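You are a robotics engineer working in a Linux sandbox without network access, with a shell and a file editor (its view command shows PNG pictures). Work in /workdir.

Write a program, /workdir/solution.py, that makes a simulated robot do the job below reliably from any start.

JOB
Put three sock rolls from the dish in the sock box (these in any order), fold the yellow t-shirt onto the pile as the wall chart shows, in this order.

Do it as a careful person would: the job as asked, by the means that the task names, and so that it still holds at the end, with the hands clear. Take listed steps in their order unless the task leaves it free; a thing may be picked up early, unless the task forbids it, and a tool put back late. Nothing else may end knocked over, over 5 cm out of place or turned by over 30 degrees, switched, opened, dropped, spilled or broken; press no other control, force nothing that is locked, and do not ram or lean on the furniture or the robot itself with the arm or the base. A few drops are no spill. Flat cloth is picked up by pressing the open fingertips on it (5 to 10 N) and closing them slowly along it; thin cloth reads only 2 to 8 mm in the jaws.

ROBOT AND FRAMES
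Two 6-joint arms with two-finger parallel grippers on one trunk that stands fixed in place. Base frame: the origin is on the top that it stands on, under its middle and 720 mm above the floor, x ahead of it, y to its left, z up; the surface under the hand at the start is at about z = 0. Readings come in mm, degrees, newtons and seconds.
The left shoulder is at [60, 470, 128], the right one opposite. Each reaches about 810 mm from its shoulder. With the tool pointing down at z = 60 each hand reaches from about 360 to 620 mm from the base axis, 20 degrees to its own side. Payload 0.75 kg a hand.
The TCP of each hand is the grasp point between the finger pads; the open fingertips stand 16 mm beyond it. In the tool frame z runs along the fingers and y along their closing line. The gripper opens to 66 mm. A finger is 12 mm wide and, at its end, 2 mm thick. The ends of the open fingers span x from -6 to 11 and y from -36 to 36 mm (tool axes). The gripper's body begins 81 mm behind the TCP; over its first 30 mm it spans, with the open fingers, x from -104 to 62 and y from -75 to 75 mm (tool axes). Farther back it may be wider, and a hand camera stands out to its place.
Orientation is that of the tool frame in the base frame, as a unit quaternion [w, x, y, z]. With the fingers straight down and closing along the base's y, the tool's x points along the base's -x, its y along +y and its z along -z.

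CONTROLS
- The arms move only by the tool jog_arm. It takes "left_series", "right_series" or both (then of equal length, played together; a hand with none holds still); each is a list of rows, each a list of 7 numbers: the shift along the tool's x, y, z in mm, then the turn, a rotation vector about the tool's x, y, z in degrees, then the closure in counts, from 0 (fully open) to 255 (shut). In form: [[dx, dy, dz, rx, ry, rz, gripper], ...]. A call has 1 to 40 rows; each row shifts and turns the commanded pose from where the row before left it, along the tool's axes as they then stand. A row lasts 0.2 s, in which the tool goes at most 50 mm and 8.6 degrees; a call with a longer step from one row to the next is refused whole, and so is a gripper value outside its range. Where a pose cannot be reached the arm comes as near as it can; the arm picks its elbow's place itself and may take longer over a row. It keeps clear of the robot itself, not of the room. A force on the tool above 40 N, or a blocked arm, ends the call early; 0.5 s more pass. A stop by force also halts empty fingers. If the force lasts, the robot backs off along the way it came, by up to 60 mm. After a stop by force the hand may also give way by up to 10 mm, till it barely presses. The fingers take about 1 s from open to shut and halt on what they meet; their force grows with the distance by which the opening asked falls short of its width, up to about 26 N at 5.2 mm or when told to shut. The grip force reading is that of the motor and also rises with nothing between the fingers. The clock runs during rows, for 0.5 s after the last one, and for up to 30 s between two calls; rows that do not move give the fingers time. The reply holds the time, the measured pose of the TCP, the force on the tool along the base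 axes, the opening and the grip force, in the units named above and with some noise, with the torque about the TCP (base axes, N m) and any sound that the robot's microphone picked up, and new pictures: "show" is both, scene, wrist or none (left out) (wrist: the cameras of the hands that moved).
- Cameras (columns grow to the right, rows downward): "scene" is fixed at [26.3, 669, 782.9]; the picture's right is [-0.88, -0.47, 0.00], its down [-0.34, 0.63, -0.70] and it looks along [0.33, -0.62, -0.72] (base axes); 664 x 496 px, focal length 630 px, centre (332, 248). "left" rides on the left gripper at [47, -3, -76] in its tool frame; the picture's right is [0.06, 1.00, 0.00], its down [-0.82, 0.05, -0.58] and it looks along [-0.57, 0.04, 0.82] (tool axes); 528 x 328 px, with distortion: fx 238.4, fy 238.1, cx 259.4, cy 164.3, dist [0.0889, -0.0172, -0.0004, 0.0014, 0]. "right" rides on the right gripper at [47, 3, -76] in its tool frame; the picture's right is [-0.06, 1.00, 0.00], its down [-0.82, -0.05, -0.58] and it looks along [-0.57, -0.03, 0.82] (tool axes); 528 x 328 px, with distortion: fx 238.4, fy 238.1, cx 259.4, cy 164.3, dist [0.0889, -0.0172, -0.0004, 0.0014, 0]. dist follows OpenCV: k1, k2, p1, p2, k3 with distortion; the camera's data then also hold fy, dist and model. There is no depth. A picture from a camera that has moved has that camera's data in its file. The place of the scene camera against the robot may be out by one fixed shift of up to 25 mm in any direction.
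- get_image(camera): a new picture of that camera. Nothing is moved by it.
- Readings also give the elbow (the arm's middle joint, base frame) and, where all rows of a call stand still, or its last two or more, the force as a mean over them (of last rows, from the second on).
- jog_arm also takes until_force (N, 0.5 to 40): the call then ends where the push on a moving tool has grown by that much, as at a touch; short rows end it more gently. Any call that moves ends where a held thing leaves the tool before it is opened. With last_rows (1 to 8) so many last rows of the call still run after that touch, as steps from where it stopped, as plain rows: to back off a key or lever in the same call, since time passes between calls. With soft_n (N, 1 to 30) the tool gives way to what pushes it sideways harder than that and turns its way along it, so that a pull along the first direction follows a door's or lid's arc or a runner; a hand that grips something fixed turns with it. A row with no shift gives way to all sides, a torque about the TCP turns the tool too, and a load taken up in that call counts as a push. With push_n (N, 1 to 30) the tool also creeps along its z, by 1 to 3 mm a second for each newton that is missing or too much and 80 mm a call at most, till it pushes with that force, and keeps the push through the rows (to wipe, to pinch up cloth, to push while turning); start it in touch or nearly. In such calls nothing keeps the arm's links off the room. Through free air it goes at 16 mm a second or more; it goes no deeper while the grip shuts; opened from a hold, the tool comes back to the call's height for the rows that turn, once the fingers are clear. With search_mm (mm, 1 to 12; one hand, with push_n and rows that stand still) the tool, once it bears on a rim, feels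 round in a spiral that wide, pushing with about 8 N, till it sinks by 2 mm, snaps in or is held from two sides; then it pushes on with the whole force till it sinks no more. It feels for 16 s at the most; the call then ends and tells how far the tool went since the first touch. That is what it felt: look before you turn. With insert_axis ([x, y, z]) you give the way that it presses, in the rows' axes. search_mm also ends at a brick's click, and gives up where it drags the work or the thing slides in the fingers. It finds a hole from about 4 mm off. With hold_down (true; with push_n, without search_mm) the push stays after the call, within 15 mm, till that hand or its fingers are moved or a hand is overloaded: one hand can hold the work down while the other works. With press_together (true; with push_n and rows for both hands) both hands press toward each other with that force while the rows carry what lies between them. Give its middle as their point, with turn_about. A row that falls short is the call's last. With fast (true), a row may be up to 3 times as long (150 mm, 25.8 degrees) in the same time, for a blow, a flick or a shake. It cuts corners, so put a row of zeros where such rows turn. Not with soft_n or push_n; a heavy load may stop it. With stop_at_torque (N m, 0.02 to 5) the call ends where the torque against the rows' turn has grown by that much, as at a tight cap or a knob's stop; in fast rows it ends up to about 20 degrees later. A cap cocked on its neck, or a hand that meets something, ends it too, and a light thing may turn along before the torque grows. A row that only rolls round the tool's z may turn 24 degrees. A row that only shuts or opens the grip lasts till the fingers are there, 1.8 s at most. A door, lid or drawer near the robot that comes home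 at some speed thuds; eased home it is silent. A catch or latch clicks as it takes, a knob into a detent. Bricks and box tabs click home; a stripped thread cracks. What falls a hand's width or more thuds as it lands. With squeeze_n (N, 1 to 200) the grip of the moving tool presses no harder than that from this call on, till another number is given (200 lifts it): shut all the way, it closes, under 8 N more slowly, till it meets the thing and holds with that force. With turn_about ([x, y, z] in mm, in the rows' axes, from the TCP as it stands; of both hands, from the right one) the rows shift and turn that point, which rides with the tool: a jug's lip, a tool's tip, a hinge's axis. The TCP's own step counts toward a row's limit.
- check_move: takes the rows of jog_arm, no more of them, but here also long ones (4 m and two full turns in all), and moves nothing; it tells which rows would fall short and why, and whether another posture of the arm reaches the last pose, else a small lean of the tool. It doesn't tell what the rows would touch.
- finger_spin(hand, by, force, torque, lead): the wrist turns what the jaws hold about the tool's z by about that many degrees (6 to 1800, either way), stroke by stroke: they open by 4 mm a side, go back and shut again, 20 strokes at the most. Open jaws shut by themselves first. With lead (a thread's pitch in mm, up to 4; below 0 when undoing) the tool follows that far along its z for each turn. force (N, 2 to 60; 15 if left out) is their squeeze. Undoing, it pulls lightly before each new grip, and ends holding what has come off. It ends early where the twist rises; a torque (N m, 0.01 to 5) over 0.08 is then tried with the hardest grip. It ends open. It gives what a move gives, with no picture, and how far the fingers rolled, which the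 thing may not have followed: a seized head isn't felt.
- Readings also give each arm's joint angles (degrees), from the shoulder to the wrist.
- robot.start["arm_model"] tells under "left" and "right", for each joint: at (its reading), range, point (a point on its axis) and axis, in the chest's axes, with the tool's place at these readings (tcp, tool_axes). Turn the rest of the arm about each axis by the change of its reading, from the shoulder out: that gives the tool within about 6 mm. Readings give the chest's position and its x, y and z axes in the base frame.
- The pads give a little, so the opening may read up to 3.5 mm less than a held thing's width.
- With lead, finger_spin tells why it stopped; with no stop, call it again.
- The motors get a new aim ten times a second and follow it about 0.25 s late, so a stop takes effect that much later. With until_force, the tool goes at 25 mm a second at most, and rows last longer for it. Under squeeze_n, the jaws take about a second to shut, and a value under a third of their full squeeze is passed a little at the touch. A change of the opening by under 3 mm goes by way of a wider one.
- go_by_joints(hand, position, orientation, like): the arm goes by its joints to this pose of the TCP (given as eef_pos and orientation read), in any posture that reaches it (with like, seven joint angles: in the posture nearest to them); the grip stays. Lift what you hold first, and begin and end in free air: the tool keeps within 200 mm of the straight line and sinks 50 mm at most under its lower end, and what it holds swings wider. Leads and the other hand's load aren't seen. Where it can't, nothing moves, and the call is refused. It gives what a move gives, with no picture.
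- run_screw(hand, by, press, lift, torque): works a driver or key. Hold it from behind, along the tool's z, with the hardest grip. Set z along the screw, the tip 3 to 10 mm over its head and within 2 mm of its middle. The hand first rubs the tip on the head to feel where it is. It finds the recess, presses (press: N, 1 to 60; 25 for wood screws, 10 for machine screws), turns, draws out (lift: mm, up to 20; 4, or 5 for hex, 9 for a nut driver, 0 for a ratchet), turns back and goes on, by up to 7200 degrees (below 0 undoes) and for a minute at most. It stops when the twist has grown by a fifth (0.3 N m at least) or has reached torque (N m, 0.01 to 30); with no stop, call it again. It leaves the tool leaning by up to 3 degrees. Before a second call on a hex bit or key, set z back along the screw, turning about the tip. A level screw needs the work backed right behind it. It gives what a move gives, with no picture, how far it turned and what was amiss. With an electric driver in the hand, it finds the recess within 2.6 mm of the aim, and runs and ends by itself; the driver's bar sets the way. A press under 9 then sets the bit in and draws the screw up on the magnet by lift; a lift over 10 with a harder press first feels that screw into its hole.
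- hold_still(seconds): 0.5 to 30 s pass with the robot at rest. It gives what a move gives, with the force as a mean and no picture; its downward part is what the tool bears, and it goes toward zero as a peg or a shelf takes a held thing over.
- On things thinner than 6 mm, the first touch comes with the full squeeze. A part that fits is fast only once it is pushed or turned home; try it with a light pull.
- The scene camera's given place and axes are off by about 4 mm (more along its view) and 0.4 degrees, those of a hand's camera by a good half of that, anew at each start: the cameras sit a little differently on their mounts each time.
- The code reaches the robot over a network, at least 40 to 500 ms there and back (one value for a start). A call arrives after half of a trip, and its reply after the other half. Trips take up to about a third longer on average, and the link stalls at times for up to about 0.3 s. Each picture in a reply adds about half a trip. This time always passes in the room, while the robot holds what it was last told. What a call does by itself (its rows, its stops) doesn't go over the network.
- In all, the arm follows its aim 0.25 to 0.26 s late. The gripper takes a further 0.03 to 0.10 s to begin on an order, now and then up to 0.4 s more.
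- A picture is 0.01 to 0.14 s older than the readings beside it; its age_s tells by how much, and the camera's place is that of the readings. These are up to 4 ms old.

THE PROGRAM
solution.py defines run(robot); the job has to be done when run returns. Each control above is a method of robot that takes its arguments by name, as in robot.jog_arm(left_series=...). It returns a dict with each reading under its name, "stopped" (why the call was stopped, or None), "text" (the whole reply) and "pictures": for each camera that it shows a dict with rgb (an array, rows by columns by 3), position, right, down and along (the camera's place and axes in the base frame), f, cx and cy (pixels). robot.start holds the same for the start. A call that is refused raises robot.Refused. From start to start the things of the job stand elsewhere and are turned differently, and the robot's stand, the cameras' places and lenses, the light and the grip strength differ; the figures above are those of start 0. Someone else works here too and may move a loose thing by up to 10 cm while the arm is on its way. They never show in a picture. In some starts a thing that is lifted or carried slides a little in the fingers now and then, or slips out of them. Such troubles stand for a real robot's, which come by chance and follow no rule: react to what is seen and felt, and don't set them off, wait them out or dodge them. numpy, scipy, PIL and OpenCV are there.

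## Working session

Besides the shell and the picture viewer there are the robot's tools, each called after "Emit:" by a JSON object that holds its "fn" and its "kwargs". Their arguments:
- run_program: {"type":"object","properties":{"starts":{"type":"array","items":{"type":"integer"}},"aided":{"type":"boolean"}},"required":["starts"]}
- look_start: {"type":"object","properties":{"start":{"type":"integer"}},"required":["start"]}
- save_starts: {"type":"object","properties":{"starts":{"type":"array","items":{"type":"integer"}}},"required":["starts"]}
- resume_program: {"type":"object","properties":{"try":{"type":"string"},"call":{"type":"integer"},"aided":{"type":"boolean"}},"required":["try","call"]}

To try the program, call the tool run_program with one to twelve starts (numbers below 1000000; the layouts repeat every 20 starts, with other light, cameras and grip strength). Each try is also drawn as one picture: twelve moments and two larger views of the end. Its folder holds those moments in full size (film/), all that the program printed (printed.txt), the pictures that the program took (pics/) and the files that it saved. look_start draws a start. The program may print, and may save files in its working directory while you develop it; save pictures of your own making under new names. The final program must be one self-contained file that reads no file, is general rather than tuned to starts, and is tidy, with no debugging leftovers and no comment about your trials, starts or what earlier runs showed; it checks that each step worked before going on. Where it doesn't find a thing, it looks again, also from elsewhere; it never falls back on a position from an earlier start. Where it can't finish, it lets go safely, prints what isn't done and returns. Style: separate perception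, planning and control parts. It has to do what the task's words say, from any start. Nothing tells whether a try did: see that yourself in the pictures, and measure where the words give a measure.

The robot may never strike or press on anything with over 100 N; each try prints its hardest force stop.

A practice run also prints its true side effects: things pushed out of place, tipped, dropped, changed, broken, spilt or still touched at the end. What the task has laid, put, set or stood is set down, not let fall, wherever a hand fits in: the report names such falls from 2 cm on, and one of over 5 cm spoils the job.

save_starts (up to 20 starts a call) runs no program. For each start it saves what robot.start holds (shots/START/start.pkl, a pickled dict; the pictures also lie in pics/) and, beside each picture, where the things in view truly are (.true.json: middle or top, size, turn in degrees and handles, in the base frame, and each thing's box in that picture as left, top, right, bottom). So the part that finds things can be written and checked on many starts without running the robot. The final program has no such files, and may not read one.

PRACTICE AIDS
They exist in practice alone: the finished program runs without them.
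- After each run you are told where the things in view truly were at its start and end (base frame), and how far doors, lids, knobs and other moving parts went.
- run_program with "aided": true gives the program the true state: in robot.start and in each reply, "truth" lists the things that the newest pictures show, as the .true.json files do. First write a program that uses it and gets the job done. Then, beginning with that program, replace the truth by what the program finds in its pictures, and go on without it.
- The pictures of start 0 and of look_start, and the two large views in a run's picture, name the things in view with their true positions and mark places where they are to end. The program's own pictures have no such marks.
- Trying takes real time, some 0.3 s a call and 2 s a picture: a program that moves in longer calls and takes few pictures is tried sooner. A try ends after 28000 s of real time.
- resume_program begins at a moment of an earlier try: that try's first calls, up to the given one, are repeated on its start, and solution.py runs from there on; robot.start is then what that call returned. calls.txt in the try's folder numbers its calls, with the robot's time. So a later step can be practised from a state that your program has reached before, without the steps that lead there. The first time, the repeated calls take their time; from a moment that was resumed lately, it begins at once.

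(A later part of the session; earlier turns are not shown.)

Emit:
{"fn": "run_program", "kwargs": {"starts": [2200,2221,2242,2263,2284,2305,2326,2347,2368,2389,2410,2431]}}

```text
start 2200: the program ran to its end; ended at 1068 s after 464 calls; force stops 3, the hardest at 44 N; side effects: none; picture: runs/037_start2200/film.png
truly, at the start (base frame, mm): sock roll middle [462.0, 398.0, 22.0], turned -106.0 degrees; sock box top [284.0, 294.0, 4.0], turned -88.0 degrees; sock roll middle [439.0, 255.0, 22.0], turned -92.0 degrees; sock roll middle [451.0, 327.0, 22.0], turned -99.0 degrees; small yellow t-shirt middle [288.0, -51.0, 32.0], its own corners (two of the hem, then the upper outer ends) [[209.0, -55.0, 1.0], [281.0, -47.0, 1.0], [337.0, -149.0, 1.0], [233.0, 26.0, 1.0]], the middle of its top edge [372.0, -73.0, 5.0], 21% lying open; folded pink t-shirt middle [382.0, -460.0, 31.0], turned -102.0 degrees; folded blue t-shirt middle [389.0, -473.0, 10.0], turned -105.0 degrees; sock box middle [284.0, 294.0, 28.0], turned -88.0 degrees; dish middle [451.0, 327.0, 8.0], turned -99.0 degrees
truly, at the end (base frame, mm): sock roll middle [283.0, 238.0, 22.0], turned -88.0 degrees; sock box top [284.0, 294.0, 4.0], turned -88.0 degrees; sock roll middle [278.0, 292.0, 22.0], turned -88.0 degrees; sock roll middle [278.0, 349.0, 22.0], turned -88.0 degrees; small yellow t-shirt middle [369.0, -455.0, 55.0], its own corners (two of the hem, then the upper outer ends) [[439.0, -426.0, 56.0], [431.0, -482.0, 56.0], [372.0, -520.0, 53.0], [428.0, -468.0, 46.0]], the middle of its top edge [480.0, -470.0, 43.0], 29% lying open; folded pink t-shirt middle [382.0, -461.0, 31.0], turned -102.0 degrees; folded blue t-shirt middle [389.0,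 -473.0, 10.0], turned -105.0 degrees

start 2221: the program ran to its end; ended at 651 s after 272 calls; force stops 0; side effects: none; picture: runs/037_start2221/film.png
truly, at the start (base frame, mm): sock roll middle [456.0, 254.0, 22.0], turned -73.0 degrees; sock box top [271.0, 333.0, 4.0], turned -93.0 degrees; sock roll middle [432.0, 396.0, 22.0], turned -87.0 degrees; sock roll middle [444.0, 325.0, 22.0], turned -80.0 degrees; small yellow t-shirt middle [288.0, -51.0, 32.0], its own corners (two of the hem, then the upper outer ends) [[209.0, -55.0, 1.0], [281.0, -47.0, 1.0], [337.0, -149.0, 1.0], [233.0, 26.0, 1.0]], the middle of its top edge [372.0, -73.0, 5.0], 21% lying open; folded pink t-shirt middle [399.0, -445.0, 31.0], turned -72.0 degrees; folded blue t-shirt middle [412.0, -445.0, 10.0], turned -75.0 degrees; sock box middle [271.0, 333.0, 28.0], turned -93.0 degrees; dish middle [444.0, 325.0, 8.0], turned -80.0 degrees
truly, at the end (base frame, mm): sock roll middle [264.0, 279.0, 22.0], turned -93.0 degrees; sock box top [272.0, 333.0, 4.0], turned -93.0 degrees; sock roll middle [267.0, 335.0, 22.0], turned -93.0 degrees; sock roll middle [272.0, 387.0, 22.0], turned -93.0 degrees; small yellow t-shirt middle [386.0, -447.0, 53.0], its own corners (two of the hem, then the upper outer ends) [[446.0, -389.0, 53.0], [440.0, -485.0, 47.0], [429.0, -497.0, 54.0], [411.0, -409.0, 53.0]], the middle of its top edge [503.0, -421.0, 45.0], 33% lying open; folded pink t-shirt middle [399.0, -445.0, 31.0], turned -72.0 degrees; folded blue t-shirt middle [412.0, -445.0, 10.0], turned -75.0 degrees

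start 2242: the program ran to its end; ended at 396 s after 202 calls; force stops 0; side effects: none; picture: runs/037_start2242/film.png
truly, at the start (base frame, mm): sock roll middle [430.0, 243.0, 22.0], turned -92.0 degrees; sock box top [285.0, 340.0, 4.0], turned -90.0 degrees; sock roll middle [442.0, 314.0, 22.0], turned -99.0 degrees; sock roll middle [454.0, 385.0, 22.0], turned -106.0 degrees; small yellow t-shirt middle [282.0, -69.0, 32.0], its own corners (two of the hem, then the upper outer ends) [[361.0, -65.0, 1.0], [289.0, -73.0, 1.0], [233.0, 29.0, 1.0], [337.0, -146.0, 1.0]], the middle of its top edge [198.0, -47.0, 5.0], 20% lying open; sock box middle [285.0, 340.0, 28.0], turned -90.0 degrees; folded pink t-shirt middle [282.0, -434.0, 31.0], turned -93.0 degrees; folded blue t-shirt middle [287.0, -448.0, 10.0], turned -97.0 degrees; dish middle [442.0, 314.0, 8.0], turned -99.0 degrees
truly, at the end (base frame, mm): sock roll middle [279.0, 285.0, 22.0], turned -90.0 degrees; sock box top [285.0, 340.0, 4.0], turned -90.0 degrees; sock roll middle [279.0, 345.0, 22.0], turned -90.0 degrees; sock roll middle [277.0, 397.0, 22.0], turned -90.0 degrees; small yellow t-shirt middle [279.0, -430.0, 54.0], its own corners (two of the hem, then the upper outer ends) [[353.0, -389.0, 52.0], [330.0, -437.0, 57.0], [282.0, -466.0, 54.0], [311.0, -375.0, 51.0]], the middle of its top edge [392.0, -435.0, 43.0], 28% lying open; folded pink t-shirt middle [282.0, -434.0, 31.0], turned -93.0 degrees; folded blue t-shirt middle [287.0, -448.0, 10.0], turned -97.0 degrees

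start 2263: the program ran to its end; ended at 1647 s after 617 calls; force stops 0; side effects: none; picture: runs/037_start2263/film.png
truly, at the start (base frame, mm): sock roll middle [466.0, 246.0, 22.0], turned -82.0 degrees; sock box top [277.0, 336.0, 4.0], turned -96.0 degrees; sock roll middle [463.0, 390.0, 22.0], turned -96.0 degrees; sock roll middle [464.0, 318.0, 22.0], turned -89.0 degrees; small yellow t-shirt middle [288.0, -51.0, 32.0], its own corners (two of the hem, then the upper outer ends) [[209.0, -55.0, 1.0], [281.0, -47.0, 1.0], [337.0, -149.0, 1.0], [233.0, 26.0, 1.0]], the middle of its top edge [372.0, -73.0, 5.0], 21% lying open; folded pink t-shirt middle [420.0, -439.0, 31.0], turned -95.0 degrees; folded blue t-shirt middle [430.0, -453.0, 10.0], turned -98.0 degrees; sock box middle [277.0, 336.0, 28.0], turned -96.0 degrees; dish middle [464.0, 318.0, 8.0], turned -89.0 degrees
truly, at the end (base frame, mm): sock roll middle [266.0, 283.0, 22.0], turned -96.0 degrees; sock box top [277.0, 336.0, 4.0], turned -96.0 degrees; sock roll middle [272.0, 338.0, 22.0], turned -95.0 degrees; sock roll middle [278.0, 393.0, 22.0], turned -96.0 degrees; small yellow t-shirt middle [415.0, -440.0, 54.0], its own corners (two of the hem, then the upper outer ends) [[491.0, -400.0, 47.0], [462.0, -477.0, 56.0], [443.0, -453.0, 55.0], [461.0, -482.0, 63.0]], the middle of its top edge [529.0, -451.0, 43.0], 30% lying open; folded pink t-shirt middle [421.0, -439.0, 31.0], turned -95.0 degrees; folded blue t-shirt middle [430.0, -453.0, 10.0], turned -98.0 degrees

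start 2284: the program ran to its end; ended at 2119 s after 933 calls; force stops 3, the hardest at 40 N; side effects: none; picture: runs/037_start2284/film.png
truly, at the start (base frame, mm): sock roll middle [455.0, 398.0, 22.0], turned -90.0 degrees; sock box top [272.0, 305.0, 4.0], turned -75.0 degrees; sock roll middle [464.0, 327.0, 22.0], turned -83.0 degrees; sock roll middle [473.0, 256.0, 22.0], turned -76.0 degrees; small yellow t-shirt middle [288.0, -51.0, 32.0], its own corners (two of the hem, then the upper outer ends) [[209.0, -55.0, 1.0], [281.0, -47.0, 1.0], [337.0, -149.0, 1.0], [233.0, 26.0, 1.0]], the middle of its top edge [372.0, -73.0, 5.0], 21% lying open; folded pink t-shirt middle [357.0, -435.0, 31.0], turned -104.0 degrees; folded blue t-shirt middle [365.0, -447.0, 10.0], turned -107.0 degrees; sock box middle [272.0, 305.0, 28.0], turned -75.0 degrees; dish middle [464.0, 327.0, 8.0], turned -83.0 degrees
truly, at the end (base frame, mm): sock roll middle [281.0, 250.0, 22.0], turned -75.0 degrees; sock box top [272.0, 305.0, 4.0], turned -75.0 degrees; sock roll middle [268.0, 300.0, 22.0], turned -75.0 degrees; sock roll middle [255.0, 355.0, 22.0], turned -75.0 degrees; small yellow t-shirt middle [350.0, -435.0, 55.0], its own corners (two of the hem, then the upper outer ends) [[436.0, -401.0, 46.0], [415.0, -475.0, 61.0], [336.0, -510.0, 51.0], [399.0, -413.0, 57.0]], the middle of its top edge [458.0, -459.0, 43.0], 30% lying open; folded pink t-shirt middle [358.0, -435.0, 31.0], turned -104.0 degrees; folded blue t-shirt middle [365.0, -447.0, 10.0], turned -107.0 degrees

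start 2305: the program ran to its end; ended at 1376 s after 613 calls; force stops 1, the hardest at 40 N; side effects: none; picture: runs/037_start2305/film.png
truly, at the start (base frame, mm): sock roll middle [448.0, 243.0, 22.0], turned -82.0 degrees; sock box top [274.0, 333.0, 4.0], turned -86.0 degrees; sock roll middle [447.0, 315.0, 22.0], turned -89.0 degrees; sock roll middle [446.0, 387.0, 22.0], turned -96.0 degrees; small yellow t-shirt middle [282.0, -69.0, 32.0], its own corners (two of the hem, then the upper outer ends) [[361.0, -65.0, 1.0], [289.0, -73.0, 1.0], [233.0, 29.0, 1.0], [337.0, -146.0, 1.0]], the middle of its top edge [198.0, -47.0, 5.0], 20% lying open; folded pink t-shirt middle [374.0, -440.0, 31.0], turned -91.0 degrees; folded blue t-shirt middle [384.0, -450.0, 10.0], turned -94.0 degrees; sock box middle [274.0, 333.0, 28.0], turned -86.0 degrees; dish middle [447.0, 315.0, 8.0], turned -89.0 degrees
truly, at the end (base frame, mm): sock roll middle [270.0, 271.0, 22.0], turned -87.0 degrees; sock box top [275.0, 327.0, 4.0], turned -86.0 degrees; sock roll middle [271.0, 324.0, 22.0], turned -86.0 degrees; sock roll middle [262.0, 377.0, 22.0], turned -85.0 degrees; small yellow t-shirt middle [358.0, -434.0, 54.0], its own corners (two of the hem, then the upper outer ends) [[426.0, -410.0, 48.0], [420.0, -447.0, 47.0], [393.0, -463.0, 56.0], [387.0, -364.0, 58.0]], the middle of its top edge [466.0, -428.0, 43.0], 28% lying open; folded pink t-shirt middle [374.0, -440.0, 31.0], turned -91.0 degrees; folded blue t-shirt middle [384.0, -450.0, 10.0], turned -94.0 degrees

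start 2326: the program ran to its end; ended at 1201 s after 520 calls; force stops 0; side effects: none; picture: runs/037_start2326/film.png
truly, at the start (base frame, mm): sock roll middle [442.0, 262.0, 22.0], turned -93.0 degrees; sock box top [285.0, 340.0, 4.0], turned -90.0 degrees; sock roll middle [454.0, 333.0, 22.0], turned -100.0 degrees; sock roll middle [467.0, 404.0, 22.0], turned -107.0 degrees; small yellow t-shirt middle [288.0, -51.0, 32.0], its own corners (two of the hem, then the upper outer ends) [[209.0, -55.0, 1.0], [281.0, -47.0, 1.0], [337.0, -149.0, 1.0], [233.0, 26.0, 1.0]], the middle of its top edge [372.0, -73.0, 5.0], 21% lying open; folded pink t-shirt middle [431.0, -452.0, 31.0], turned -83.0 degrees; folded blue t-shirt middle [444.0, -454.0, 10.0], turned -85.0 degrees; sock box middle [285.0, 340.0, 28.0], turned -90.0 degrees; dish middle [454.0, 333.0, 8.0], turned -100.0 degrees
truly, at the end (base frame, mm): sock roll middle [281.0, 282.0, 22.0], turned -90.0 degrees; sock box top [285.0, 340.0, 4.0], turned -90.0 degrees; sock roll middle [282.0, 336.0, 22.0], turned -90.0 degrees; sock roll middle [278.0, 390.0, 22.0], turned -90.0 degrees; small yellow t-shirt middle [421.0, -454.0, 55.0], its own corners (two of the hem, then the upper outer ends) [[472.0, -418.0, 52.0], [468.0, -488.0, 52.0], [451.0, -492.0, 55.0], [466.0, -386.0, 57.0]], the middle of its top edge [538.0, -437.0, 43.0], 30% lying open; folded pink t-shirt middle [431.0, -452.0, 31.0], turned -83.0 degrees; folded blue t-shirt middle [444.0, -454.0, 10.0], turned -85.0 degrees

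start 2347: the program ran to its end; ended at 382 s after 191 calls; force stops 0; side effects: none; picture: runs/037_start2347/film.png
truly, at the start (base frame, mm): sock roll middle [454.0, 394.0, 22.0], turned -107.0 degrees; sock box top [270.0, 338.0, 4.0], turned -93.0 degrees; sock roll middle [430.0, 252.0, 22.0], turned -93.0 degrees; sock roll middle [442.0, 323.0, 22.0], turned -100.0 degrees; small yellow t-shirt middle [282.0, -69.0, 32.0], its own corners (two of the hem, then the upper outer ends) [[361.0, -65.0, 1.0], [289.0, -73.0, 1.0], [233.0, 29.0, 1.0], [337.0, -146.0, 1.0]], the middle of its top edge [198.0, -47.0, 5.0], 20% lying open; folded pink t-shirt middle [382.0, -448.0, 31.0], turned -102.0 degrees; folded blue t-shirt middle [390.0, -461.0, 10.0], turned -105.0 degrees; sock box middle [270.0, 338.0, 28.0], turned -93.0 degrees; dish middle [442.0, 323.0, 8.0], turned -100.0 degrees
truly, at the end (base frame, mm): sock roll middle [266.0, 285.0, 22.0], turned -92.0 degrees; sock box top [270.0, 338.0, 4.0], turned -93.0 degrees; sock roll middle [267.0, 339.0, 22.0], turned -92.0 degrees; sock roll middle [270.0, 391.0, 22.0], turned -93.0 degrees; small yellow t-shirt middle [368.0, -444.0, 55.0], its own corners (two of the hem, then the upper outer ends) [[439.0, -417.0, 50.0], [418.0, -474.0, 50.0], [382.0, -491.0, 57.0], [399.0, -372.0, 50.0]], the middle of its top edge [482.0, -468.0, 43.0], 29% lying open; folded pink t-shirt middle [382.0, -448.0, 31.0], turned -102.0 degrees; folded blue t-shirt middle [390.0, -461.0, 10.0], turned -105.0 degrees

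start 2368: the program ran to its end; ended at 454 s after 206 calls; force stops 0; side effects: none; picture: runs/037_start2368/film.png
truly, at the start (base frame, mm): sock roll middle [463.0, 388.0, 22.0], turned -100.0 degrees; sock box top [278.0, 325.0, 4.0], turned -92.0 degrees; sock roll middle [460.0, 317.0, 22.0], turned -93.0 degrees; sock roll middle [456.0, 245.0, 22.0], turned -86.0 degrees; small yellow t-shirt middle [282.0, -69.0, 32.0], its own corners (two of the hem, then the upper outer ends) [[361.0, -65.0, 1.0], [289.0, -73.0, 1.0], [233.0, 29.0, 1.0], [337.0, -146.0, 1.0]], the middle of its top edge [198.0, -47.0, 5.0], 20% lying open; folded pink t-shirt middle [397.0, -453.0, 31.0], turned -113.0 degrees; folded blue t-shirt middle [402.0, -460.0, 10.0], turned -116.0 degrees; sock box middle [278.0, 325.0, 28.0], turned -92.0 degrees; dish middle [460.0, 317.0, 8.0], turned -93.0 degrees
truly, at the end (base frame, mm): sock roll middle [272.0, 267.0, 22.0], turned -92.0 degrees; sock box top [279.0, 325.0, 4.0], turned -92.0 degrees; sock roll middle [274.0, 324.0, 22.0], turned -91.0 degrees; sock roll middle [276.0, 377.0, 22.0], turned -92.0 degrees; small yellow t-shirt middle [385.0, -446.0, 54.0], its own corners (two of the hem, then the upper outer ends) [[466.0, -422.0, 54.0], [419.0, -480.0, 50.0], [416.0, -523.0, 51.0], [427.0, -390.0, 52.0]], the middle of its top edge [499.0, -492.0, 43.0], 31% lying open; folded pink t-shirt middle [397.0, -453.0, 31.0], turned -113.0 degrees; folded blue t-shirt middle [402.0, -460.0, 10.0], turned -116.0 degrees

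start 2389: the program ran to its end; ended at 2162 s after 930 calls; force stops 0; side effects: none; picture: runs/037_start2389/film.png
truly, at the start (base frame, mm): sock roll middle [467.0, 389.0, 22.0], turned -105.0 degrees; sock box top [280.0, 319.0, 4.0], turned -86.0 degrees; sock roll middle [449.0, 247.0, 22.0], turned -91.0 degrees; sock roll middle [458.0, 318.0, 22.0], turned -98.0 degrees; small yellow t-shirt middle [288.0, -51.0, 32.0], its own corners (two of the hem, then the upper outer ends) [[209.0, -55.0, 1.0], [281.0, -47.0, 1.0], [337.0, -149.0, 1.0], [233.0, 26.0, 1.0]], the middle of its top edge [372.0, -73.0, 5.0], 21% lying open; folded pink t-shirt middle [383.0, -457.0, 31.0], turned -106.0 degrees; folded blue t-shirt middle [390.0, -468.0, 10.0], turned -108.0 degrees; sock box middle [280.0, 319.0, 28.0], turned -86.0 degrees; dish middle [458.0, 318.0, 8.0], turned -98.0 degrees
truly, at the end (base frame, mm): sock roll middle [282.0, 262.0, 22.0], turned -87.0 degrees; sock box top [280.0, 319.0, 4.0], turned -86.0 degrees; sock roll middle [276.0, 317.0, 22.0], turned -86.0 degrees; sock roll middle [275.0, 372.0, 22.0], turned -87.0 degrees; small yellow t-shirt middle [369.0, -449.0, 55.0], its own corners (two of the hem, then the upper outer ends) [[436.0, -421.0, 50.0], [401.0, -500.0, 62.0], [392.0, -482.0, 55.0], [426.0, -394.0, 51.0]], the middle of its top edge [485.0, -477.0, 43.0], 30% lying open; folded pink t-shirt middle [383.0, -457.0, 31.0], turned -106.0 degrees; folded blue t-shirt middle [390.0, -468.0, 10.0], turned -108.0 degrees

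start 2410: the program ran to its end; ended at 393 s after 191 calls; force stops 0; side effects: none; picture: runs/037_start2410/film.png
truly, at the start (base frame, mm): sock roll middle [444.0, 334.0, 22.0], turned -102.0 degrees; sock box top [285.0, 340.0, 4.0], turned -90.0 degrees; sock roll middle [430.0, 263.0, 22.0], turned -95.0 degrees; sock roll middle [459.0, 404.0, 22.0], turned -109.0 degrees; small yellow t-shirt middle [282.0, -69.0, 32.0], its own corners (two of the hem, then the upper outer ends) [[361.0, -65.0, 1.0], [289.0, -73.0, 1.0], [233.0, 29.0, 1.0], [337.0, -146.0, 1.0]], the middle of its top edge [198.0, -47.0, 5.0], 20% lying open; folded pink t-shirt middle [352.0, -449.0, 31.0], turned -71.0 degrees; folded blue t-shirt middle [365.0, -450.0, 10.0], turned -74.0 degrees; sock box middle [285.0, 340.0, 28.0], turned -90.0 degrees; dish middle [444.0, 334.0, 8.0], turned -102.0 degrees
truly, at the end (base frame, mm): sock roll middle [281.0, 285.0, 22.0], turned -89.0 degrees; sock box top [285.0, 340.0, 4.0], turned -90.0 degrees; sock roll middle [279.0, 339.0, 22.0], turned -89.0 degrees; sock roll middle [282.0, 394.0, 22.0], turned -90.0 degrees; small yellow t-shirt middle [340.0, -451.0, 55.0], its own corners (two of the hem, then the upper outer ends) [[398.0, -387.0, 55.0], [397.0, -446.0, 56.0], [387.0, -495.0, 56.0], [337.0, -411.0, 55.0]], the middle of its top edge [444.0, -415.0, 43.0], 28% lying open; folded pink t-shirt middle [352.0, -449.0, 31.0], turned -71.0 degrees; folded blue t-shirt middle [365.0, -450.0, 10.0], turned -74.0 degrees

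start 2431: the program ran to its end; ended at 563 s after 234 calls; force stops 0; side effects: none; picture: runs/037_start2431/film.png
truly, at the start (base frame, mm): sock roll middle [429.0, 328.0, 22.0], turned -93.0 degrees; sock box top [285.0, 333.0, 4.0], turned -88.0 degrees; sock roll middle [425.0, 257.0, 22.0], turned -86.0 degrees; sock roll middle [432.0, 400.0, 22.0], turned -100.0 degrees; small yellow t-shirt middle [288.0, -51.0, 32.0], its own corners (two of the hem, then the upper outer ends) [[209.0, -55.0, 1.0], [281.0, -47.0, 1.0], [337.0, -149.0, 1.0], [233.0, 26.0, 1.0]], the middle of its top edge [372.0, -73.0, 5.0], 21% lying open; folded pink t-shirt middle [301.0, -461.0, 31.0], turned -76.0 degrees; folded blue t-shirt middle [314.0, -460.0, 10.0], turned -79.0 degrees; sock box middle [285.0, 333.0, 28.0], turned -88.0 degrees; dish middle [429.0, 328.0, 8.0], turned -93.0 degrees
truly, at the end (base frame, mm): sock roll middle [283.0, 280.0, 22.0], turned -88.0 degrees; sock box top [286.0, 333.0, 4.0], turned -88.0 degrees; sock roll middle [283.0, 335.0, 22.0], turned -88.0 degrees; sock roll middle [280.0, 389.0, 22.0], turned -88.0 degrees; small yellow t-shirt middle [294.0, -464.0, 55.0], its own corners (two of the hem, then the upper outer ends) [[350.0, -399.0, 50.0], [341.0, -468.0, 57.0], [344.0, -527.0, 56.0], [342.0, -444.0, 56.0]], the middle of its top edge [408.0, -438.0, 43.0], 31% lying open; folded pink t-shirt middle [301.0, -461.0, 31.0], turned -76.0 degrees; folded blue t-shirt middle [314.0, -460.0, 10.0], turned -79.0 degrees
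```

```bash
cd /workdir; ls runs | tail -15; ls runs/037_start2200 runs/037_start2200/film; ls runs/037_start2200/pics | wc -l; cmp solution.py tmp/final_v9.py && echo same; wc -l src/*
```

```text
036_start2117
036_start2159
036_start2182
037_start2200
037_start2221
037_start2242
037_start2263
037_start2284
037_start2305
037_start2326
037_start2347
037_start2368
037_start2389
037_start2410
037_start2431
runs/037_start2200:
calls.txt
film
film.png
pics
printed.txt
solution.py

runs/037_start2200/film:
00_0s.png
01_43s.png
02_83s.png
03_106s.png
04_160s.png
05_245s.png
06_347s.png
07_484s.png
08_678s.png
09_803s.png
10_943s.png
11_1068s.png
326
same
   15 src/00_head.py
  143 src/10_geometry.py
  473 src/20_perception.py
  274 src/30_planning.py
  324 src/40_control.py
  525 src/50_job.py
 1754 total
```

```bash
cd /workdir; cat dev/mont.py; cat dev/ed.py; cat build.sh; cat runs/037_start2200/printed.txt; head -30 runs/037_start2200/calls.txt | cut -c1-250
```

```text
import sys,cv2,numpy as np,os
def mont(ims,out,cols=3,scale=1,labels=None):
    ims=[cv2.resize(i,None,fx=scale,fy=scale,interpolation=cv2.INTER_CUBIC if scale>1 else cv2.INTER_AREA) for i in ims]
    H=max(i.shape[0] for i in ims); W=max(i.shape[1] for i in ims)
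    rows=(len(ims)+cols-1)//cols; M=np.zeros((rows*H,cols*W,3),np.uint8)
    for k,i in enumerate(ims):
        y,x=k//cols*H,k%cols*W; M[y:y+i.shape[0],x:x+i.shape[1]]=i
        if labels: cv2.putText(M,labels[k],(x+4,y+14),0,.5,(0,0,0),3); cv2.putText(M,labels[k],(x+4,y+14),0,.5,(255,255,255),1)
    cv2.imwrite(out,M)
if __name__=='__main__':
    cols,scale=int(sys.argv[1]),float(sys.argv[2]); fs=sys.argv[3:]
    mont([cv2.imread(f) for f in fs],'/workdir/tmp/m.png',cols,scale,[f.replace('runs/','').replace('pics/','').replace('.png','').replace('start','s') for f in fs])
def sub(f,a,b,n=1):
    t=open(f).read(); assert a in t,(f,a); open(f,'w').write(t.replace(a,b,n))
def cut(f,a,b,new):
    t=open(f).read(); i=t.index(a); j=t.index(b,i) if b else len(t); open(f,'w').write(t[:i]+new+t[j:])
def add(f,new): open(f,'a').write(new)
H,G,P,L,C,J=['/workdir/src/'+n for n in('00_head.py','10_geometry.py','20_perception.py','30_planning.py','40_control.py','50_job.py')]
X='/workdir/dev/x3.py'
#!/bin/bash
# build.sh [dev files...]  (no args: final)
cd /workdir
python3 - "$@" <<'P'
import sys,glob,re
parts=[open(f).read().strip('\n') for f in sorted(glob.glob('src/*.py'))]
if len(sys.argv)>1: parts+=[open(f).read().strip('\n') for f in sys.argv[1:] if f!='dev']+[open('dev/proxy.py').read()]
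t='\n\n\n'.join(parts).rstrip('\n')+'\n'
if len(sys.argv)==1: t=''.join(l for l in t.splitlines(True) if not l.rstrip().endswith('#DEV'))
open('solution.py','w').write(t); compile(t,'solution.py','exec'); print('built',t.count('\n'),'lines')
P
1 3.0 s jog_arm
2 3.2 s get_image
3 3.5 s get_image
4 7.1 s jog_arm
5 7.3 s get_image
6 7.5 s get_image
7 11.2 s jog_arm
8 11.4 s get_image
9 11.7 s get_image
10 14.1 s jog_arm
11 14.2 s get_image
12 14.5 s get_image
13 16.3 s jog_arm
14 16.5 s get_image
15 16.7 s get_image
16 18.5 s jog_arm
17 18.7 s get_image
18 19.0 s get_image
19 21.8 s jog_arm
20 21.9 s get_image
21 22.2 s get_image
22 25.0 s jog_arm
23 25.2 s get_image
24 25.5 s get_image
25 28.1 s jog_arm
26 28.2 s get_image
27 28.5 s get_image
28 31.7 s jog_arm
29 31.9 s get_image
30 32.2 s get_image
```

```bash
cd /workdir; cat src/50_job.py
```

```text
# ---------------------------------------------------------------------------
# The job
# ---------------------------------------------------------------------------

SOCKS_WANTED = 3
ALL_LAYERS = 5.6  # the least that the jaws read with both halves of the folded shirt in them
LAST_FRESH_START = 1600.0  # a fold begun after so many seconds is the last
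SOCK_GRIP_Z, SOCK_CARRY_Z, SOCK_SQUEEZE = 11.0, 100.0, 14.0


class SockJob:
    """Moves the sock rolls into the box with the left hand while the right one watches the box."""

    PLACES = [(370, 320), (300, 200), (470, 250), (450, 430), (260, 380)]

    def __init__(self, rig):
        self.rig, self.hand, self.watcher = rig, rig.left, rig.right
        self.box, self.socks = None, []

    def look(self):
        self.box, self.socks = None, []
        for place in self.PLACES:
            view, = self.rig.look_from({self.hand: top_pose(self.hand.arm, at_height(place), 540)})
            self.box = self.box or find_box(view)
            self.socks += [sock for sock in find_socks(view)
                           if all(length(sock.origin - known.origin) > 25 for known in self.socks)]
            log("socks", [(s.origin[:2], round(s.yaw)) for s in self.socks], self.box and (self.box.frame.origin, self.box.frame.yaw, self.box[1:]))  #DEV
            if self.box and len(self.socks) >= SOCKS_WANTED:
                break
        if self.box is None:
            raise StepFailed("the box is not to be seen")

    def stored(self):
        return [sock for sock in self.socks if is_inside(self.box, sock.origin)]

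    def loose(self):
        return [sock for sock in self.socks if sock not in self.stored()]

    def run(self):
        for _ in range(12):
            sock = None
            try:
                self.look()
                if len(self.stored()) >= SOCKS_WANTED:
                    return
                if not self.loose():
                    print(f"No sock roll is left outside, but only {len(self.stored())} show in the box.")
                    return
                sock = min(self.loose(), key=lambda sock: sock.origin[1])
                sock = self.pick(sock)
                self.put()
            except StepFailed:
                log("TROUBLE", sys.exc_info()[1])  #DEV
                self.recover(sock)
        raise StepFailed("a sock roll is still outside the box" if self.box else "the box is not to be seen")

    def recover(self, sock):
        """After a failed step, set what is still held back where it lay and free the hand."""
        rig, hand = self.rig, self.hand
        with suppress(StepFailed):
            if sock and hand.holds:
                rig.approach(self.above(sock.origin, sock.yaw, SOCK_CARRY_Z), gap=0.0)
                rig.motion([hand]).line(self.above(sock.origin, sock.yaw, SOCK_GRIP_Z), step=18).run()
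        with suppress(StepFailed):
            if hand.tip[2] < 2 * SOCK_CARRY_Z:
                rig.let_go({hand: np.zeros(3)}, gap=max(50.0, hand.gap))

    def above(self, point, yaw, z, back=0.0):
        yaw = self.hand.arm.easy_yaw(point, yaw)
        return {self.hand: self.hand.arm.pose(at_height(point, z) - back * direction(yaw), yaw)}

    def pick(self, sock):
        rig, hand, target = self.rig, self.hand, self.box.frame.point(0, 0, 30)
        post = viewing_pose(self.watcher.arm, target, 600, self.watcher.arm.azimuth(target), 5)
        rig.motion([self.watcher]).swing({self.watcher: post}).run()
        rig.approach(self.above(sock.origin, sock.yaw, SOCK_CARRY_Z, 18))
        for _ in range(3):
            expected = sock.origin
            sock = min(find_socks(rig.look(hand)), key=lambda s: length(s.origin - expected), default=None)
            if sock is None or is_inside(self.box, sock.origin):
                raise StepFailed("the sock roll is no longer there")
            log("sock", sock.origin, sock.yaw)  #DEV
            if length(sock.origin - expected) < 15:
                break
            rig.motion([hand]).line(self.above(sock.origin, sock.yaw, SOCK_CARRY_Z, 18)).rest(1).run()
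        motion = rig.motion([hand]).line(self.above(sock.origin, sock.yaw, 55), gap=58.0)
        motion.line(self.above(sock.origin, sock.yaw, SOCK_GRIP_Z), step=15).rest(1).run()
        rig.motion([hand]).rest(1, gap=0.0).rest(5).run(squeeze_n=SOCK_SQUEEZE)
        rig.motion([hand]).line(self.above(sock.origin, sock.yaw, SOCK_CARRY_Z), step=25).run()
        if hand.width < 12:
            raise StepFailed("no sock roll in the hand")
        return sock

    def put(self):
        rig, hand, stored = self.rig, self.hand, self.stored()
        for _ in range(3):
            slot, yaw = free_slot(self.box, stored), self.box.frame.yaw + 90
            rig.motion([hand]).line(self.above(slot, yaw, SOCK_CARRY_Z), step=30).rest(1).run()
            box = find_box(rig.look(self.watcher))
            log("watch", box and (box.frame.origin - self.box.frame.origin, wrap(box.frame.yaw - self.box.frame.yaw, 180), box[1:]))  #DEV
            if box is None or not has_moved(self.box, box):
                break
            moved = Frame(box.frame.origin, self.box.frame.yaw + wrap(box.frame.yaw - self.box.frame.yaw, 180))
            stored = [Frame(moved.point(*self.box.frame.local(sock.origin)), 0) for sock in stored]
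            self.box = self.box._replace(frame=moved)
        rig.motion([hand]).line(self.above(slot, yaw, SOCK_GRIP_Z), step=18).rest(1).run()
        rig.let_go({hand: np.zeros(3)}, gap=min(WIDE, hand.width + 14))


class Spreader:
    """Takes hold of the shirt wherever it lies, and spreads it."""

    def __init__(self, rig):
        self.rig, self.hands = rig, rig.hands
        self.cloth, self.clutter = None, Clutter()
        self.heap_span = WIDEST_SPAN  # how far to stretch two holds on a heap

    def look(self):
        for _ in range(3):
            views = self.rig.look_from(self.rig.postures(OVERVIEW))
            caught = [hand for hand, view in zip(self.hands, views[::-1]) if hangs_under(view, hand.tip)]
            if not caught:
                break
            log("SNAG")  #DEV
            self.lay_alone(caught[0])
        self.cloth = find_cloth(views) or find_cloth(self.rig.look_from(self.rig.postures(ACROSS_THE_TABLE)))
        snap("look")  #DEV
        if self.cloth is None:
            raise StepFailed("the shirt is not to be seen")
        self.clutter.update(views, self.cloth)

    def take(self, hands, plan, hover=70.0):
        """Pinch the cloth where the plan says, which is asked again after a look from close by."""
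        def checked_plan(hand):
            pinch = kept_clear(plan(hand), self.clutter)
            if pinch is None:
                raise StepFailed("there is no room to take hold of the shirt")
            return pinch

        rig, pinches = self.rig, {hand: checked_plan(hand) for hand in hands}
        rig.make_room_for(hands)
        rig.approach({hand: pinch_pose(hand.arm, pinch, hover) for hand, pinch in pinches.items()})
        for attempt in range(3):
            for hand in hands:
                self.cloth = refine_cloth(self.cloth, rig.look(hand))
                pinch = checked_plan(hand)
                log("pinch", hand.name, "moved", pinch.edge - pinches[hand].edge, pinch.edge, np.array(attitude_of(pinch_pose(hand.arm, pinch, 0))))  #DEV
                if length(pinch.edge - pinches[hand].edge) > 90:
                    raise StepFailed("the shirt has moved")
                pinches[hand] = pinch._replace(depth=pinch.depth + 6 * attempt, gap=pinch.gap + 8 * attempt)
            rig.pinch({hand: pinch_pose(hand.arm, pinches[hand], 0) for hand in hands}, pinches[hands[0]].gap,
                      {hand: -pinches[hand].outward * pinches[hand].gap * 0.4 for hand in hands})
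            lifted = {hand: Pose(at_height(hand.aim.tip, 14), hand.aim.axes) for hand in hands}
            rig.motion(hands).line(lifted).run(keep_hold=False)
            hands = [hand for hand in hands if not hand.holds]
            if not hands:
                return pinches
            log("MISSED", [h.name for h in hands])  #DEV
            raised = {hand: pinch_pose(hand.arm, pinches[hand], hover) for hand in hands}
            rig.motion(hands).rest(2, gap=15.0).line(raised).rest(3, gap=WIDE).settle()
        raise StepFailed("the cloth could not be pinched")

    def take_tips(self, tips):
        self.take(list(tips), lambda hand: tip_pinch(hand.arm, self.cloth, tips[hand]), hover=130.0)

    def lifted(self):
        """A motion that begins by lifting what both hands hold."""
        return self.rig.motion(self.hands).line(
            {hand: hand.arm.pose(at_height(hand.aim.tip, 80), *hand.attitude) for hand in self.hands})

    def hang_and_lay(self, way, least_span=0.0):
        """Lift the cloth with both hands, stretch it, and lay it out a way along x."""
        rig, hands, motion = self.rig, self.hands, self.lifted()
        x, y = np.clip((rig.left.tip[0] + rig.right.tip[0]) / 2, 280, 400), middle_line(self.clutter)
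        first = min(rig.span, WIDEST_SPAN)
        span = max(first, least_span)
        motion.line(pair_poses(hands, (x, y, 300), first, 40)).line(pair_poses(hands, (x, y, 490), first, 60))
        motion.line(pair_poses(hands, (x, y, 490), span, 60), step=12)
        for x, z, pitch in laying_path(way):
            motion.line(pair_poses(hands, (x, y, z), span, pitch))
        motion.run()
        rig.let_go({hand: np.array([11.0 * way, 0, 0]) for hand in hands})

    def lay_by_hem(self, hem):
        pinches = self.take(self.hands, lambda hand: hem_pinch(self.cloth, hem, side_of(hem, hand)))
        self.hang_and_lay(-1, length(np.subtract(*(pinch.edge for pinch in pinches.values()))) + 6)

    def lay_by_points(self, points, way):
        """Hang the cloth by two points and lay it out, if they can be held."""
        tips = holds_near(self.hands, self.cloth, self.clutter, points)
        if tips:
            self.take_tips(tips)
            self.hang_and_lay(way)
        return bool(tips)

    def open_heap(self, whim):
        tips = holds_on_heap(self.hands, self.cloth, self.clutter, whim)
        if tips is None:
            return self.fetch()
        self.take_tips(tips)
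        span, self.heap_span = self.heap_span, SAFE_SPAN
        return self.hang_and_lay(1, span)

    def turn_over(self, shirt):
        """Hang the shirt by its sleeves, set it down crosswise, change hands and lay it out again."""
        rig, hands = self.rig, self.hands
        tips = holds_near(hands, self.cloth, self.clutter, both_sides(shirt, *SLEEVE_TIP))
        if tips is None:
            raise StepFailed("the sleeves are out of reach")
        self.take_tips(tips)
        motion = self.lifted()
        for middle, angle, pitch in quarter_turn_path():
            ends = {hand: middle + direction(angle) * hand.side * min(rig.span, 370) / 2 for hand in hands}
            motion.line({hand: hand.arm.pose(end, hand.arm.azimuth(end), pitch) for hand, end in ends.items()})
        motion.run()
        rig.let_go(dict.fromkeys(hands, np.zeros(3)))
        self.look()
        self.take_tips({hand: self.cloth.extreme(direction(angle + 180) * hand.side, ends[other], 70)
                        for hand, other in permutations(hands)})
        self.hang_and_lay(1, min(length(np.subtract(*tips.values())) - 2 * TIP_INSET, 370))

    def fetch(self):
        """Bring the cloth to the middle of the table with one hand."""
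        hand = self.rig.left if self.cloth.centre[1] > 0 else self.rig.right
        tip = nearest_hold(hand.arm, self.cloth, self.clutter, WORK_PLACE)
        if tip is None:
            return self.take_off(Frame(self.cloth.centre, 0))
        self.take_tips({hand: tip})
        return self.lay_alone(hand)

    def take_off(self, spot):
        """Lift the cloth off the pile and lay it on the table."""
        rig, hand = self.rig, self.rig.right
        for gap, angle in ((44, 0), (56, 60), (WIDE, 0)):
            pose = hand.arm.pose(spot.point(0, 0, PILE_TOP + 6), hand.arm.easy_yaw(spot.origin, spot.yaw + angle))
            rig.approach({hand: Pose(pose.tip + 70 * UP, pose.axes)})
            rig.pinch({hand: pose}, gap, {hand: np.zeros(3)})
            rig.motion([hand]).line({hand: hand.shifted(40 * UP)}, step=14).run(keep_hold=False)
            if hand.holds:
                return self.lay_alone(hand)
        raise StepFailed("the cloth could not be pinched")

    def lay_alone(self, hand):
        """Lay what one hand holds across the middle of the table."""
        self.rig.make_room_for([hand])
        own_side, motion = np.array([0.0, hand.side, 0.0]), self.rig.motion([hand])
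        for point, z, pitch in ((hand.aim.tip, max(520, hand.tip[2]), 60), (WORK_PLACE - 130 * own_side, 480, 70),
                                (WORK_PLACE, 200, 35), (WORK_PLACE + 150 * own_side, 20, 20)):
            motion.swing({hand: hand.arm.pose(at_height(point, z), hand.arm.azimuth(point), pitch)}, gap=0.0)
        motion.run(keep_hold=False)
        self.rig.let_go({hand: np.zeros(3)})

    def recover(self, trouble):
        """After a failed step, set down what is still held and free the hands."""
        log("TROUBLE", trouble)  #DEV
        for _ in range(3):
            try:
                holders = [hand for hand in self.hands if hand.holds]
                if len(holders) == 1 and holders[0].tip[2] > 100:
                    self.lay_alone(holders[0])
                elif holders:
                    low = {hand: hand.arm.pose(at_height(hand.aim.tip, min(hand.aim.tip[2], 40)), hand.attitude[0], 25)
                           for hand in holders}
                    self.rig.motion(low).line(low).run(keep_hold=False)
                low = [hand for hand in self.hands if hand.tip[2] < 100]
                return self.rig.let_go(dict.fromkeys(low, np.zeros(3))) if low else None
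            except StepFailed:
                continue

    def spread(self):
        """Hang the shirt by its sleeves and by its hem in turn until it lies flat, square and face down."""
        way = 0
        for attempt in range(30):
            last, way = way, 0
            try:
                self.look()
                hem = find_hem(self.cloth)
                slack = np.clip(0.4 + 0.1 * attempt, 1, 1.6)
                shirt = last < 0 and hem and find_flat_shirt(self.cloth, hem, slack)
                if shirt and self.is_face_up(shirt):
                    self.turn_over(shirt)
                    way = 1
                elif shirt and is_well_placed(shirt, self.clutter):
                    return shirt
                elif attempt % 12 == 11 and self.cloth.area < PLAIN_AREA:
                    self.fetch()
                else:
                    way = self.lay_anew(hem, last, 8 * attempt)
            except StepFailed as trouble:
                self.recover(trouble)
        raise StepFailed("the shirt would not spread")

    def lay_anew(self, hem, last, whim):
        """Hang the shirt by other points than last time, and tell which way along x it was drawn out."""
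        cloth = self.cloth
        if hem and last >= 0:
            self.lay_by_hem(hem)
            return -1
        if cloth.area > (PLAIN_AREA if last > 0 else OPEN_AREA):
            lie = find_lie(cloth)
            log("LIE", lie.origin, round(lie.yaw))  #DEV
            if (last <= 0 or abs(lie.yaw) > 50) and self.lay_by_points(both_sides(lie, *SLEEVE_TIP), 1):
                return 1
        if last and cloth.area > LOOSE_AREA and self.lay_by_points(trailing_corners(cloth, last), -last):
            return -last
        self.open_heap(whim)
        return 1

    def is_face_up(self, shirt):
        hand = self.rig.right
        view, = self.rig.look_from({hand: top_pose(hand.arm, shirt.point(SHIRT_LENGTH - 55), 230)})
        log("NECK", find_neckline(view, shirt))  #DEV
        cheat_face(self, shirt)  #DEV
        return find_neckline(view, shirt)[0] > NECKLINE_SHOWS


class ShirtJob(Spreader):
    """Folds the spread shirt and puts it on the pile."""

    PLACES = [(360, -440), (280, -400), (460, -450), (380, -320)]

    def __init__(self, rig):
        super().__init__(rig)
        self.out_of_time = False

    def run(self):
        """Fold and stack the shirt, afresh for as long as it is not neat and there is time."""
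        while True:
            try:
                flaws = self.fold_and_stack()
            except StepFailed as trouble:
                flaws = [str(trouble)]
                self.recover(trouble)
            log("FLAWS", flaws)  #DEV
            if not flaws:
                return
            if self.out_of_time:
                raise StepFailed(", ".join(flaws))
            self.out_of_time = self.rig.time > LAST_FRESH_START

    def fold_and_stack(self):
        """Go through the chart once and tell the flaws; a flawed shirt is opened again if there is time."""
        folded = self.fold_in_half(self.fold_sides(self.spread()))
        folded = self.line_up(folded, self.find_pile())
        packet, pile = self.inspect(folded.frame, 0), self.find_pile()
        flaws = flaws_of(as_stacked(packet), pile)
        if flaws and not self.out_of_time:
            self.unfold(packet)
            return flaws
        self.stack(packet, pile)
        packet = self.smooth(pile.frame, PILE_TOP)
        log("RESULT", np.array([*pile.frame.local(packet.frame.origin), wrap(packet.frame.yaw - pile.frame.yaw), packet.bare]))  #DEV
        snap("end")  #DEV
        flaws = flaws_on_pile(packet, pile)
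        if flaws and not self.out_of_time:
            self.take_off(Frame(packet.frame.point(35), packet.frame.yaw))
        return flaws

    def find_pile(self):
        hand = self.rig.right
        for place in self.PLACES:
            view, = self.rig.look_from({hand: top_pose(hand.arm, at_height(place), 540)})
            pile = find_pile(view)
            if pile:
                view, = self.rig.look_from({hand: top_pose(hand.arm, pile.frame.point(0, 0, PILE_TOP), 400)})
                pile = find_pile(view) or pile
                log("pile", pile.frame.origin, pile.frame.yaw, pile[1:])  #DEV
                return pile
        raise StepFailed("the pile is not to be seen")

    def fold_in(self, hand, shirt, plan, along, z, half):
        """Take one point of a side toward the middle until the fold lies `half` from it."""
        rig, outward = self.rig, side_of(shirt, hand)
        self.take([hand], lambda _: plan(self.cloth, shirt, outward))
        start, yaw = hand.aim.tip, hand.attitude[0]
        middle = shirt.point(min(along, shirt.local(start)[0]))
        reach = (start - middle) @ outward
        end = at_height(middle, z) + outward * folded_reach(reach, half, z)

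        def at(point):
            return {hand: hand.arm.pose(point, yaw)}

        motion = rig.motion([hand])
        for point in arc(start, end, 0.55, 6):
            motion.line(at(point), step=32)
        motion.rest(1).run()
        for _ in range(2):
            excess = (edge_distance(rig.look(hand), middle + 10 * shirt.along, outward) or half) - half
            log("EDGE", hand.name, z, excess + half, round((hand.tip - middle) @ outward))  #DEV
            if excess < 3:
                break
            end = end - outward * min(1.6 * excess, 25)
            rig.motion([hand]).line(at(end)).rest(1).run()
        motion = rig.motion([hand]).line(at(end - 15 * outward), gap=50.0, rows=4)
        motion.line(at(end - 30 * outward + 25 * UP), step=15).line(at(end + 90 * UP)).run()

    def fold_sides(self, shirt):
        for hand in self.hands[::-1]:
            self.fold_in(hand, shirt, sleeve_pinch, CHEST, 36, CHEST_FOLD)
            self.fold_in(hand, shirt, flank_pinch, 16, 20, HEM_FOLD)
        self.look()
        strip, stray = find_oblong(self.cloth, shirt.yaw)
        log("STRIP", np.array([*strip[1:], stray]))  #DEV
        return strip

    def fold_in_half(self, strip):
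        """Bring hem and collar together, with the collar on top."""
        rig, frame = self.rig, strip.frame
        outward = {hand: side_of(frame, hand) for hand in self.hands}
        self.take(self.hands, lambda hand: collar_pinch(self.cloth, strip, outward[hand]))
        log("GRIP", [h.width for h in self.hands])  #DEV
        half_span = rig.span / 2 + 3
        pitch = {hand: hand.attitude[1] for hand in self.hands}
        hem = frame.point(30 - strip.length / 2)
        across = np.mean([frame.local(self.cloth.exit(hem, way))[1] for way in outward.values()])
        hold, motion = (rig.left.aim.tip + rig.right.aim.tip) / 2, rig.motion(self.hands)
        for point, lean in rolling_path(hold, frame.point(-strip.length / 2, across - 4), frame.along):
            motion.line({hand: hand.arm.pose(point + half_span * way, heading(-way), pitch[hand],
                                             lean * (way @ frame.across)) for hand, way in outward.items()}, step=35)
        motion.run()
        snap("rolled")  #DEV
        rig.withdraw(dict.fromkeys(self.hands, -frame.along), 30, 38)
        self.look()
        return find_oblong(self.cloth, frame.yaw + 180)[0]

    def slide(self, frame, goal):
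        """Press on the middle of the folded shirt and move it from its frame to another."""
        rig, hand = self.rig, self.rig.right
        angle = wrap(goal.yaw - frame.yaw)
        angle += np.clip(angle / 3, -8, 8)  # the cloth trails the fingers
        yaw = hand.arm.azimuth(frame.origin) - angle / 2

        def at(share, z):
            return {hand: hand.arm.pose(frame.origin + share * (goal.origin - frame.origin) + z * UP,
                                        yaw + share * angle)}

        rig.approach(at(0, 75))
        motion = rig.motion([hand]).line(at(0, 1), step=14).rest()
        for share in np.arange(1, 13) / 12:
            motion.line(at(share, 1), touching=True)
        motion.rest().line(at(1, 80), step=25).run()
        self.look()
        return find_oblong(self.cloth, long_axis(self.cloth, frame.yaw + 0.85 * angle))[0]

    def line_up(self, packet, pile):
        goal = place_beside(pile.frame)
        for _ in range(3):
            if abs(wrap(packet.frame.yaw - goal.yaw)) < 15 and length(packet.frame.origin - goal.origin) < 70:
                return packet
            packet = self.slide(packet.frame, goal)
        raise StepFailed("the folded shirt would not turn toward the pile")

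    def inspect(self, frame, base):
        hand, target = self.rig.right, frame.point(0, 0, base + 25)
        views = [self.rig.look_from({hand: top_pose(hand.arm, target, 380, slant)})[0] for slant in (-12, 12, 0)]
        packet = find_packet(views, frame.yaw, base)
        if packet is None:
            raise StepFailed("the folded shirt is not where it was put")
        return packet

    def grip_side(self, frame):
        """Take all layers of the folded shirt at the middle of its right side."""
        rig, hand = self.rig, self.rig.right
        for depth in (36, 42, 46):
            with suppress(StepFailed):
                rig.scoop(hand, self.cloth.exit(frame.point(-2), -frame.across), frame, depth)
                lifted = {hand: side_pose(hand.arm, at_height(hand.tip, 20), frame, 40)}
                rig.motion(lifted).line(lifted).rest(1).run(keep_hold=False)
                log("SCOOP", hand.width, np.array(frame.local(hand.tip)))  #DEV
                if hand.width > ALL_LAYERS:
                    return
            rig.withdraw({hand: -frame.across}, 24, 24)
            self.look()
        raise StepFailed("the folded shirt could not be gripped")

    def stack(self, packet, pile):
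        """Draw the folded shirt up onto the pile."""
        rig, hand, frame, pile = self.rig, self.rig.right, packet.frame.ahead(), pile.frame.ahead()
        self.grip_side(frame)
        curled = side_pose(hand.arm, at_height(hand.tip, 50) - 10 * frame.across, frame, CURL)
        motion = rig.motion([hand]).line({hand: curled})
        for tip, tilt in dragging_path(pile, frame.local(hand.tip)):
            motion.line({hand: side_pose(hand.arm, tip, pile, tilt_within_limit(tip, tilt))}, step=22)
        motion.run()
        rig.withdraw({hand: -pile.across}, 28, 22)

    def pat(self, packet, base):
        """Press the highest lump of the folded shirt down."""
        rig, hand, frame = self.rig, self.rig.right, packet.frame
        room = np.array([packet.length / 2 - 30, packet.width / 2 - 18])
        spot = frame.point(*np.clip(frame.local(packet.peak), -room, room))

        def at(z):
            return {hand: hand.arm.pose(at_height(spot, base + z), frame.ahead().yaw + 90)}

        rig.approach(at(70), gap=30.0)
        rig.motion([hand]).line(at(8), step=15).rest().line(at(70), step=25).run()

    def smooth(self, frame, base):
        """Pat the folded shirt until it is even, and tell how it lies then."""
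        packet = self.inspect(frame, base)
        for _ in range(4):
            if packet.lump <= 10:
                break
            self.pat(packet, base)
            packet = self.inspect(frame, base)
        return packet

    def unfold(self, packet):
        """Hang the folded shirt by its collar end, so that it falls open."""
        self.take(self.hands, lambda hand: collar_pinch(self.cloth, packet, side_of(packet.frame, hand)))
        self.hang_and_lay(1)


def run(robot):
    rig = Rig(robot)
    steps = {"putting the sock rolls in the box": SockJob, "folding the t-shirt onto the pile": ShirtJob}
    undone = list(steps)
    try:
        rig.survey()
        for step, job in steps.items():
            job(rig).run()
            undone.remove(step)
    except StepFailed as trouble:
        print(f"Not done: {'; '.join(undone)} ({trouble}).")
```

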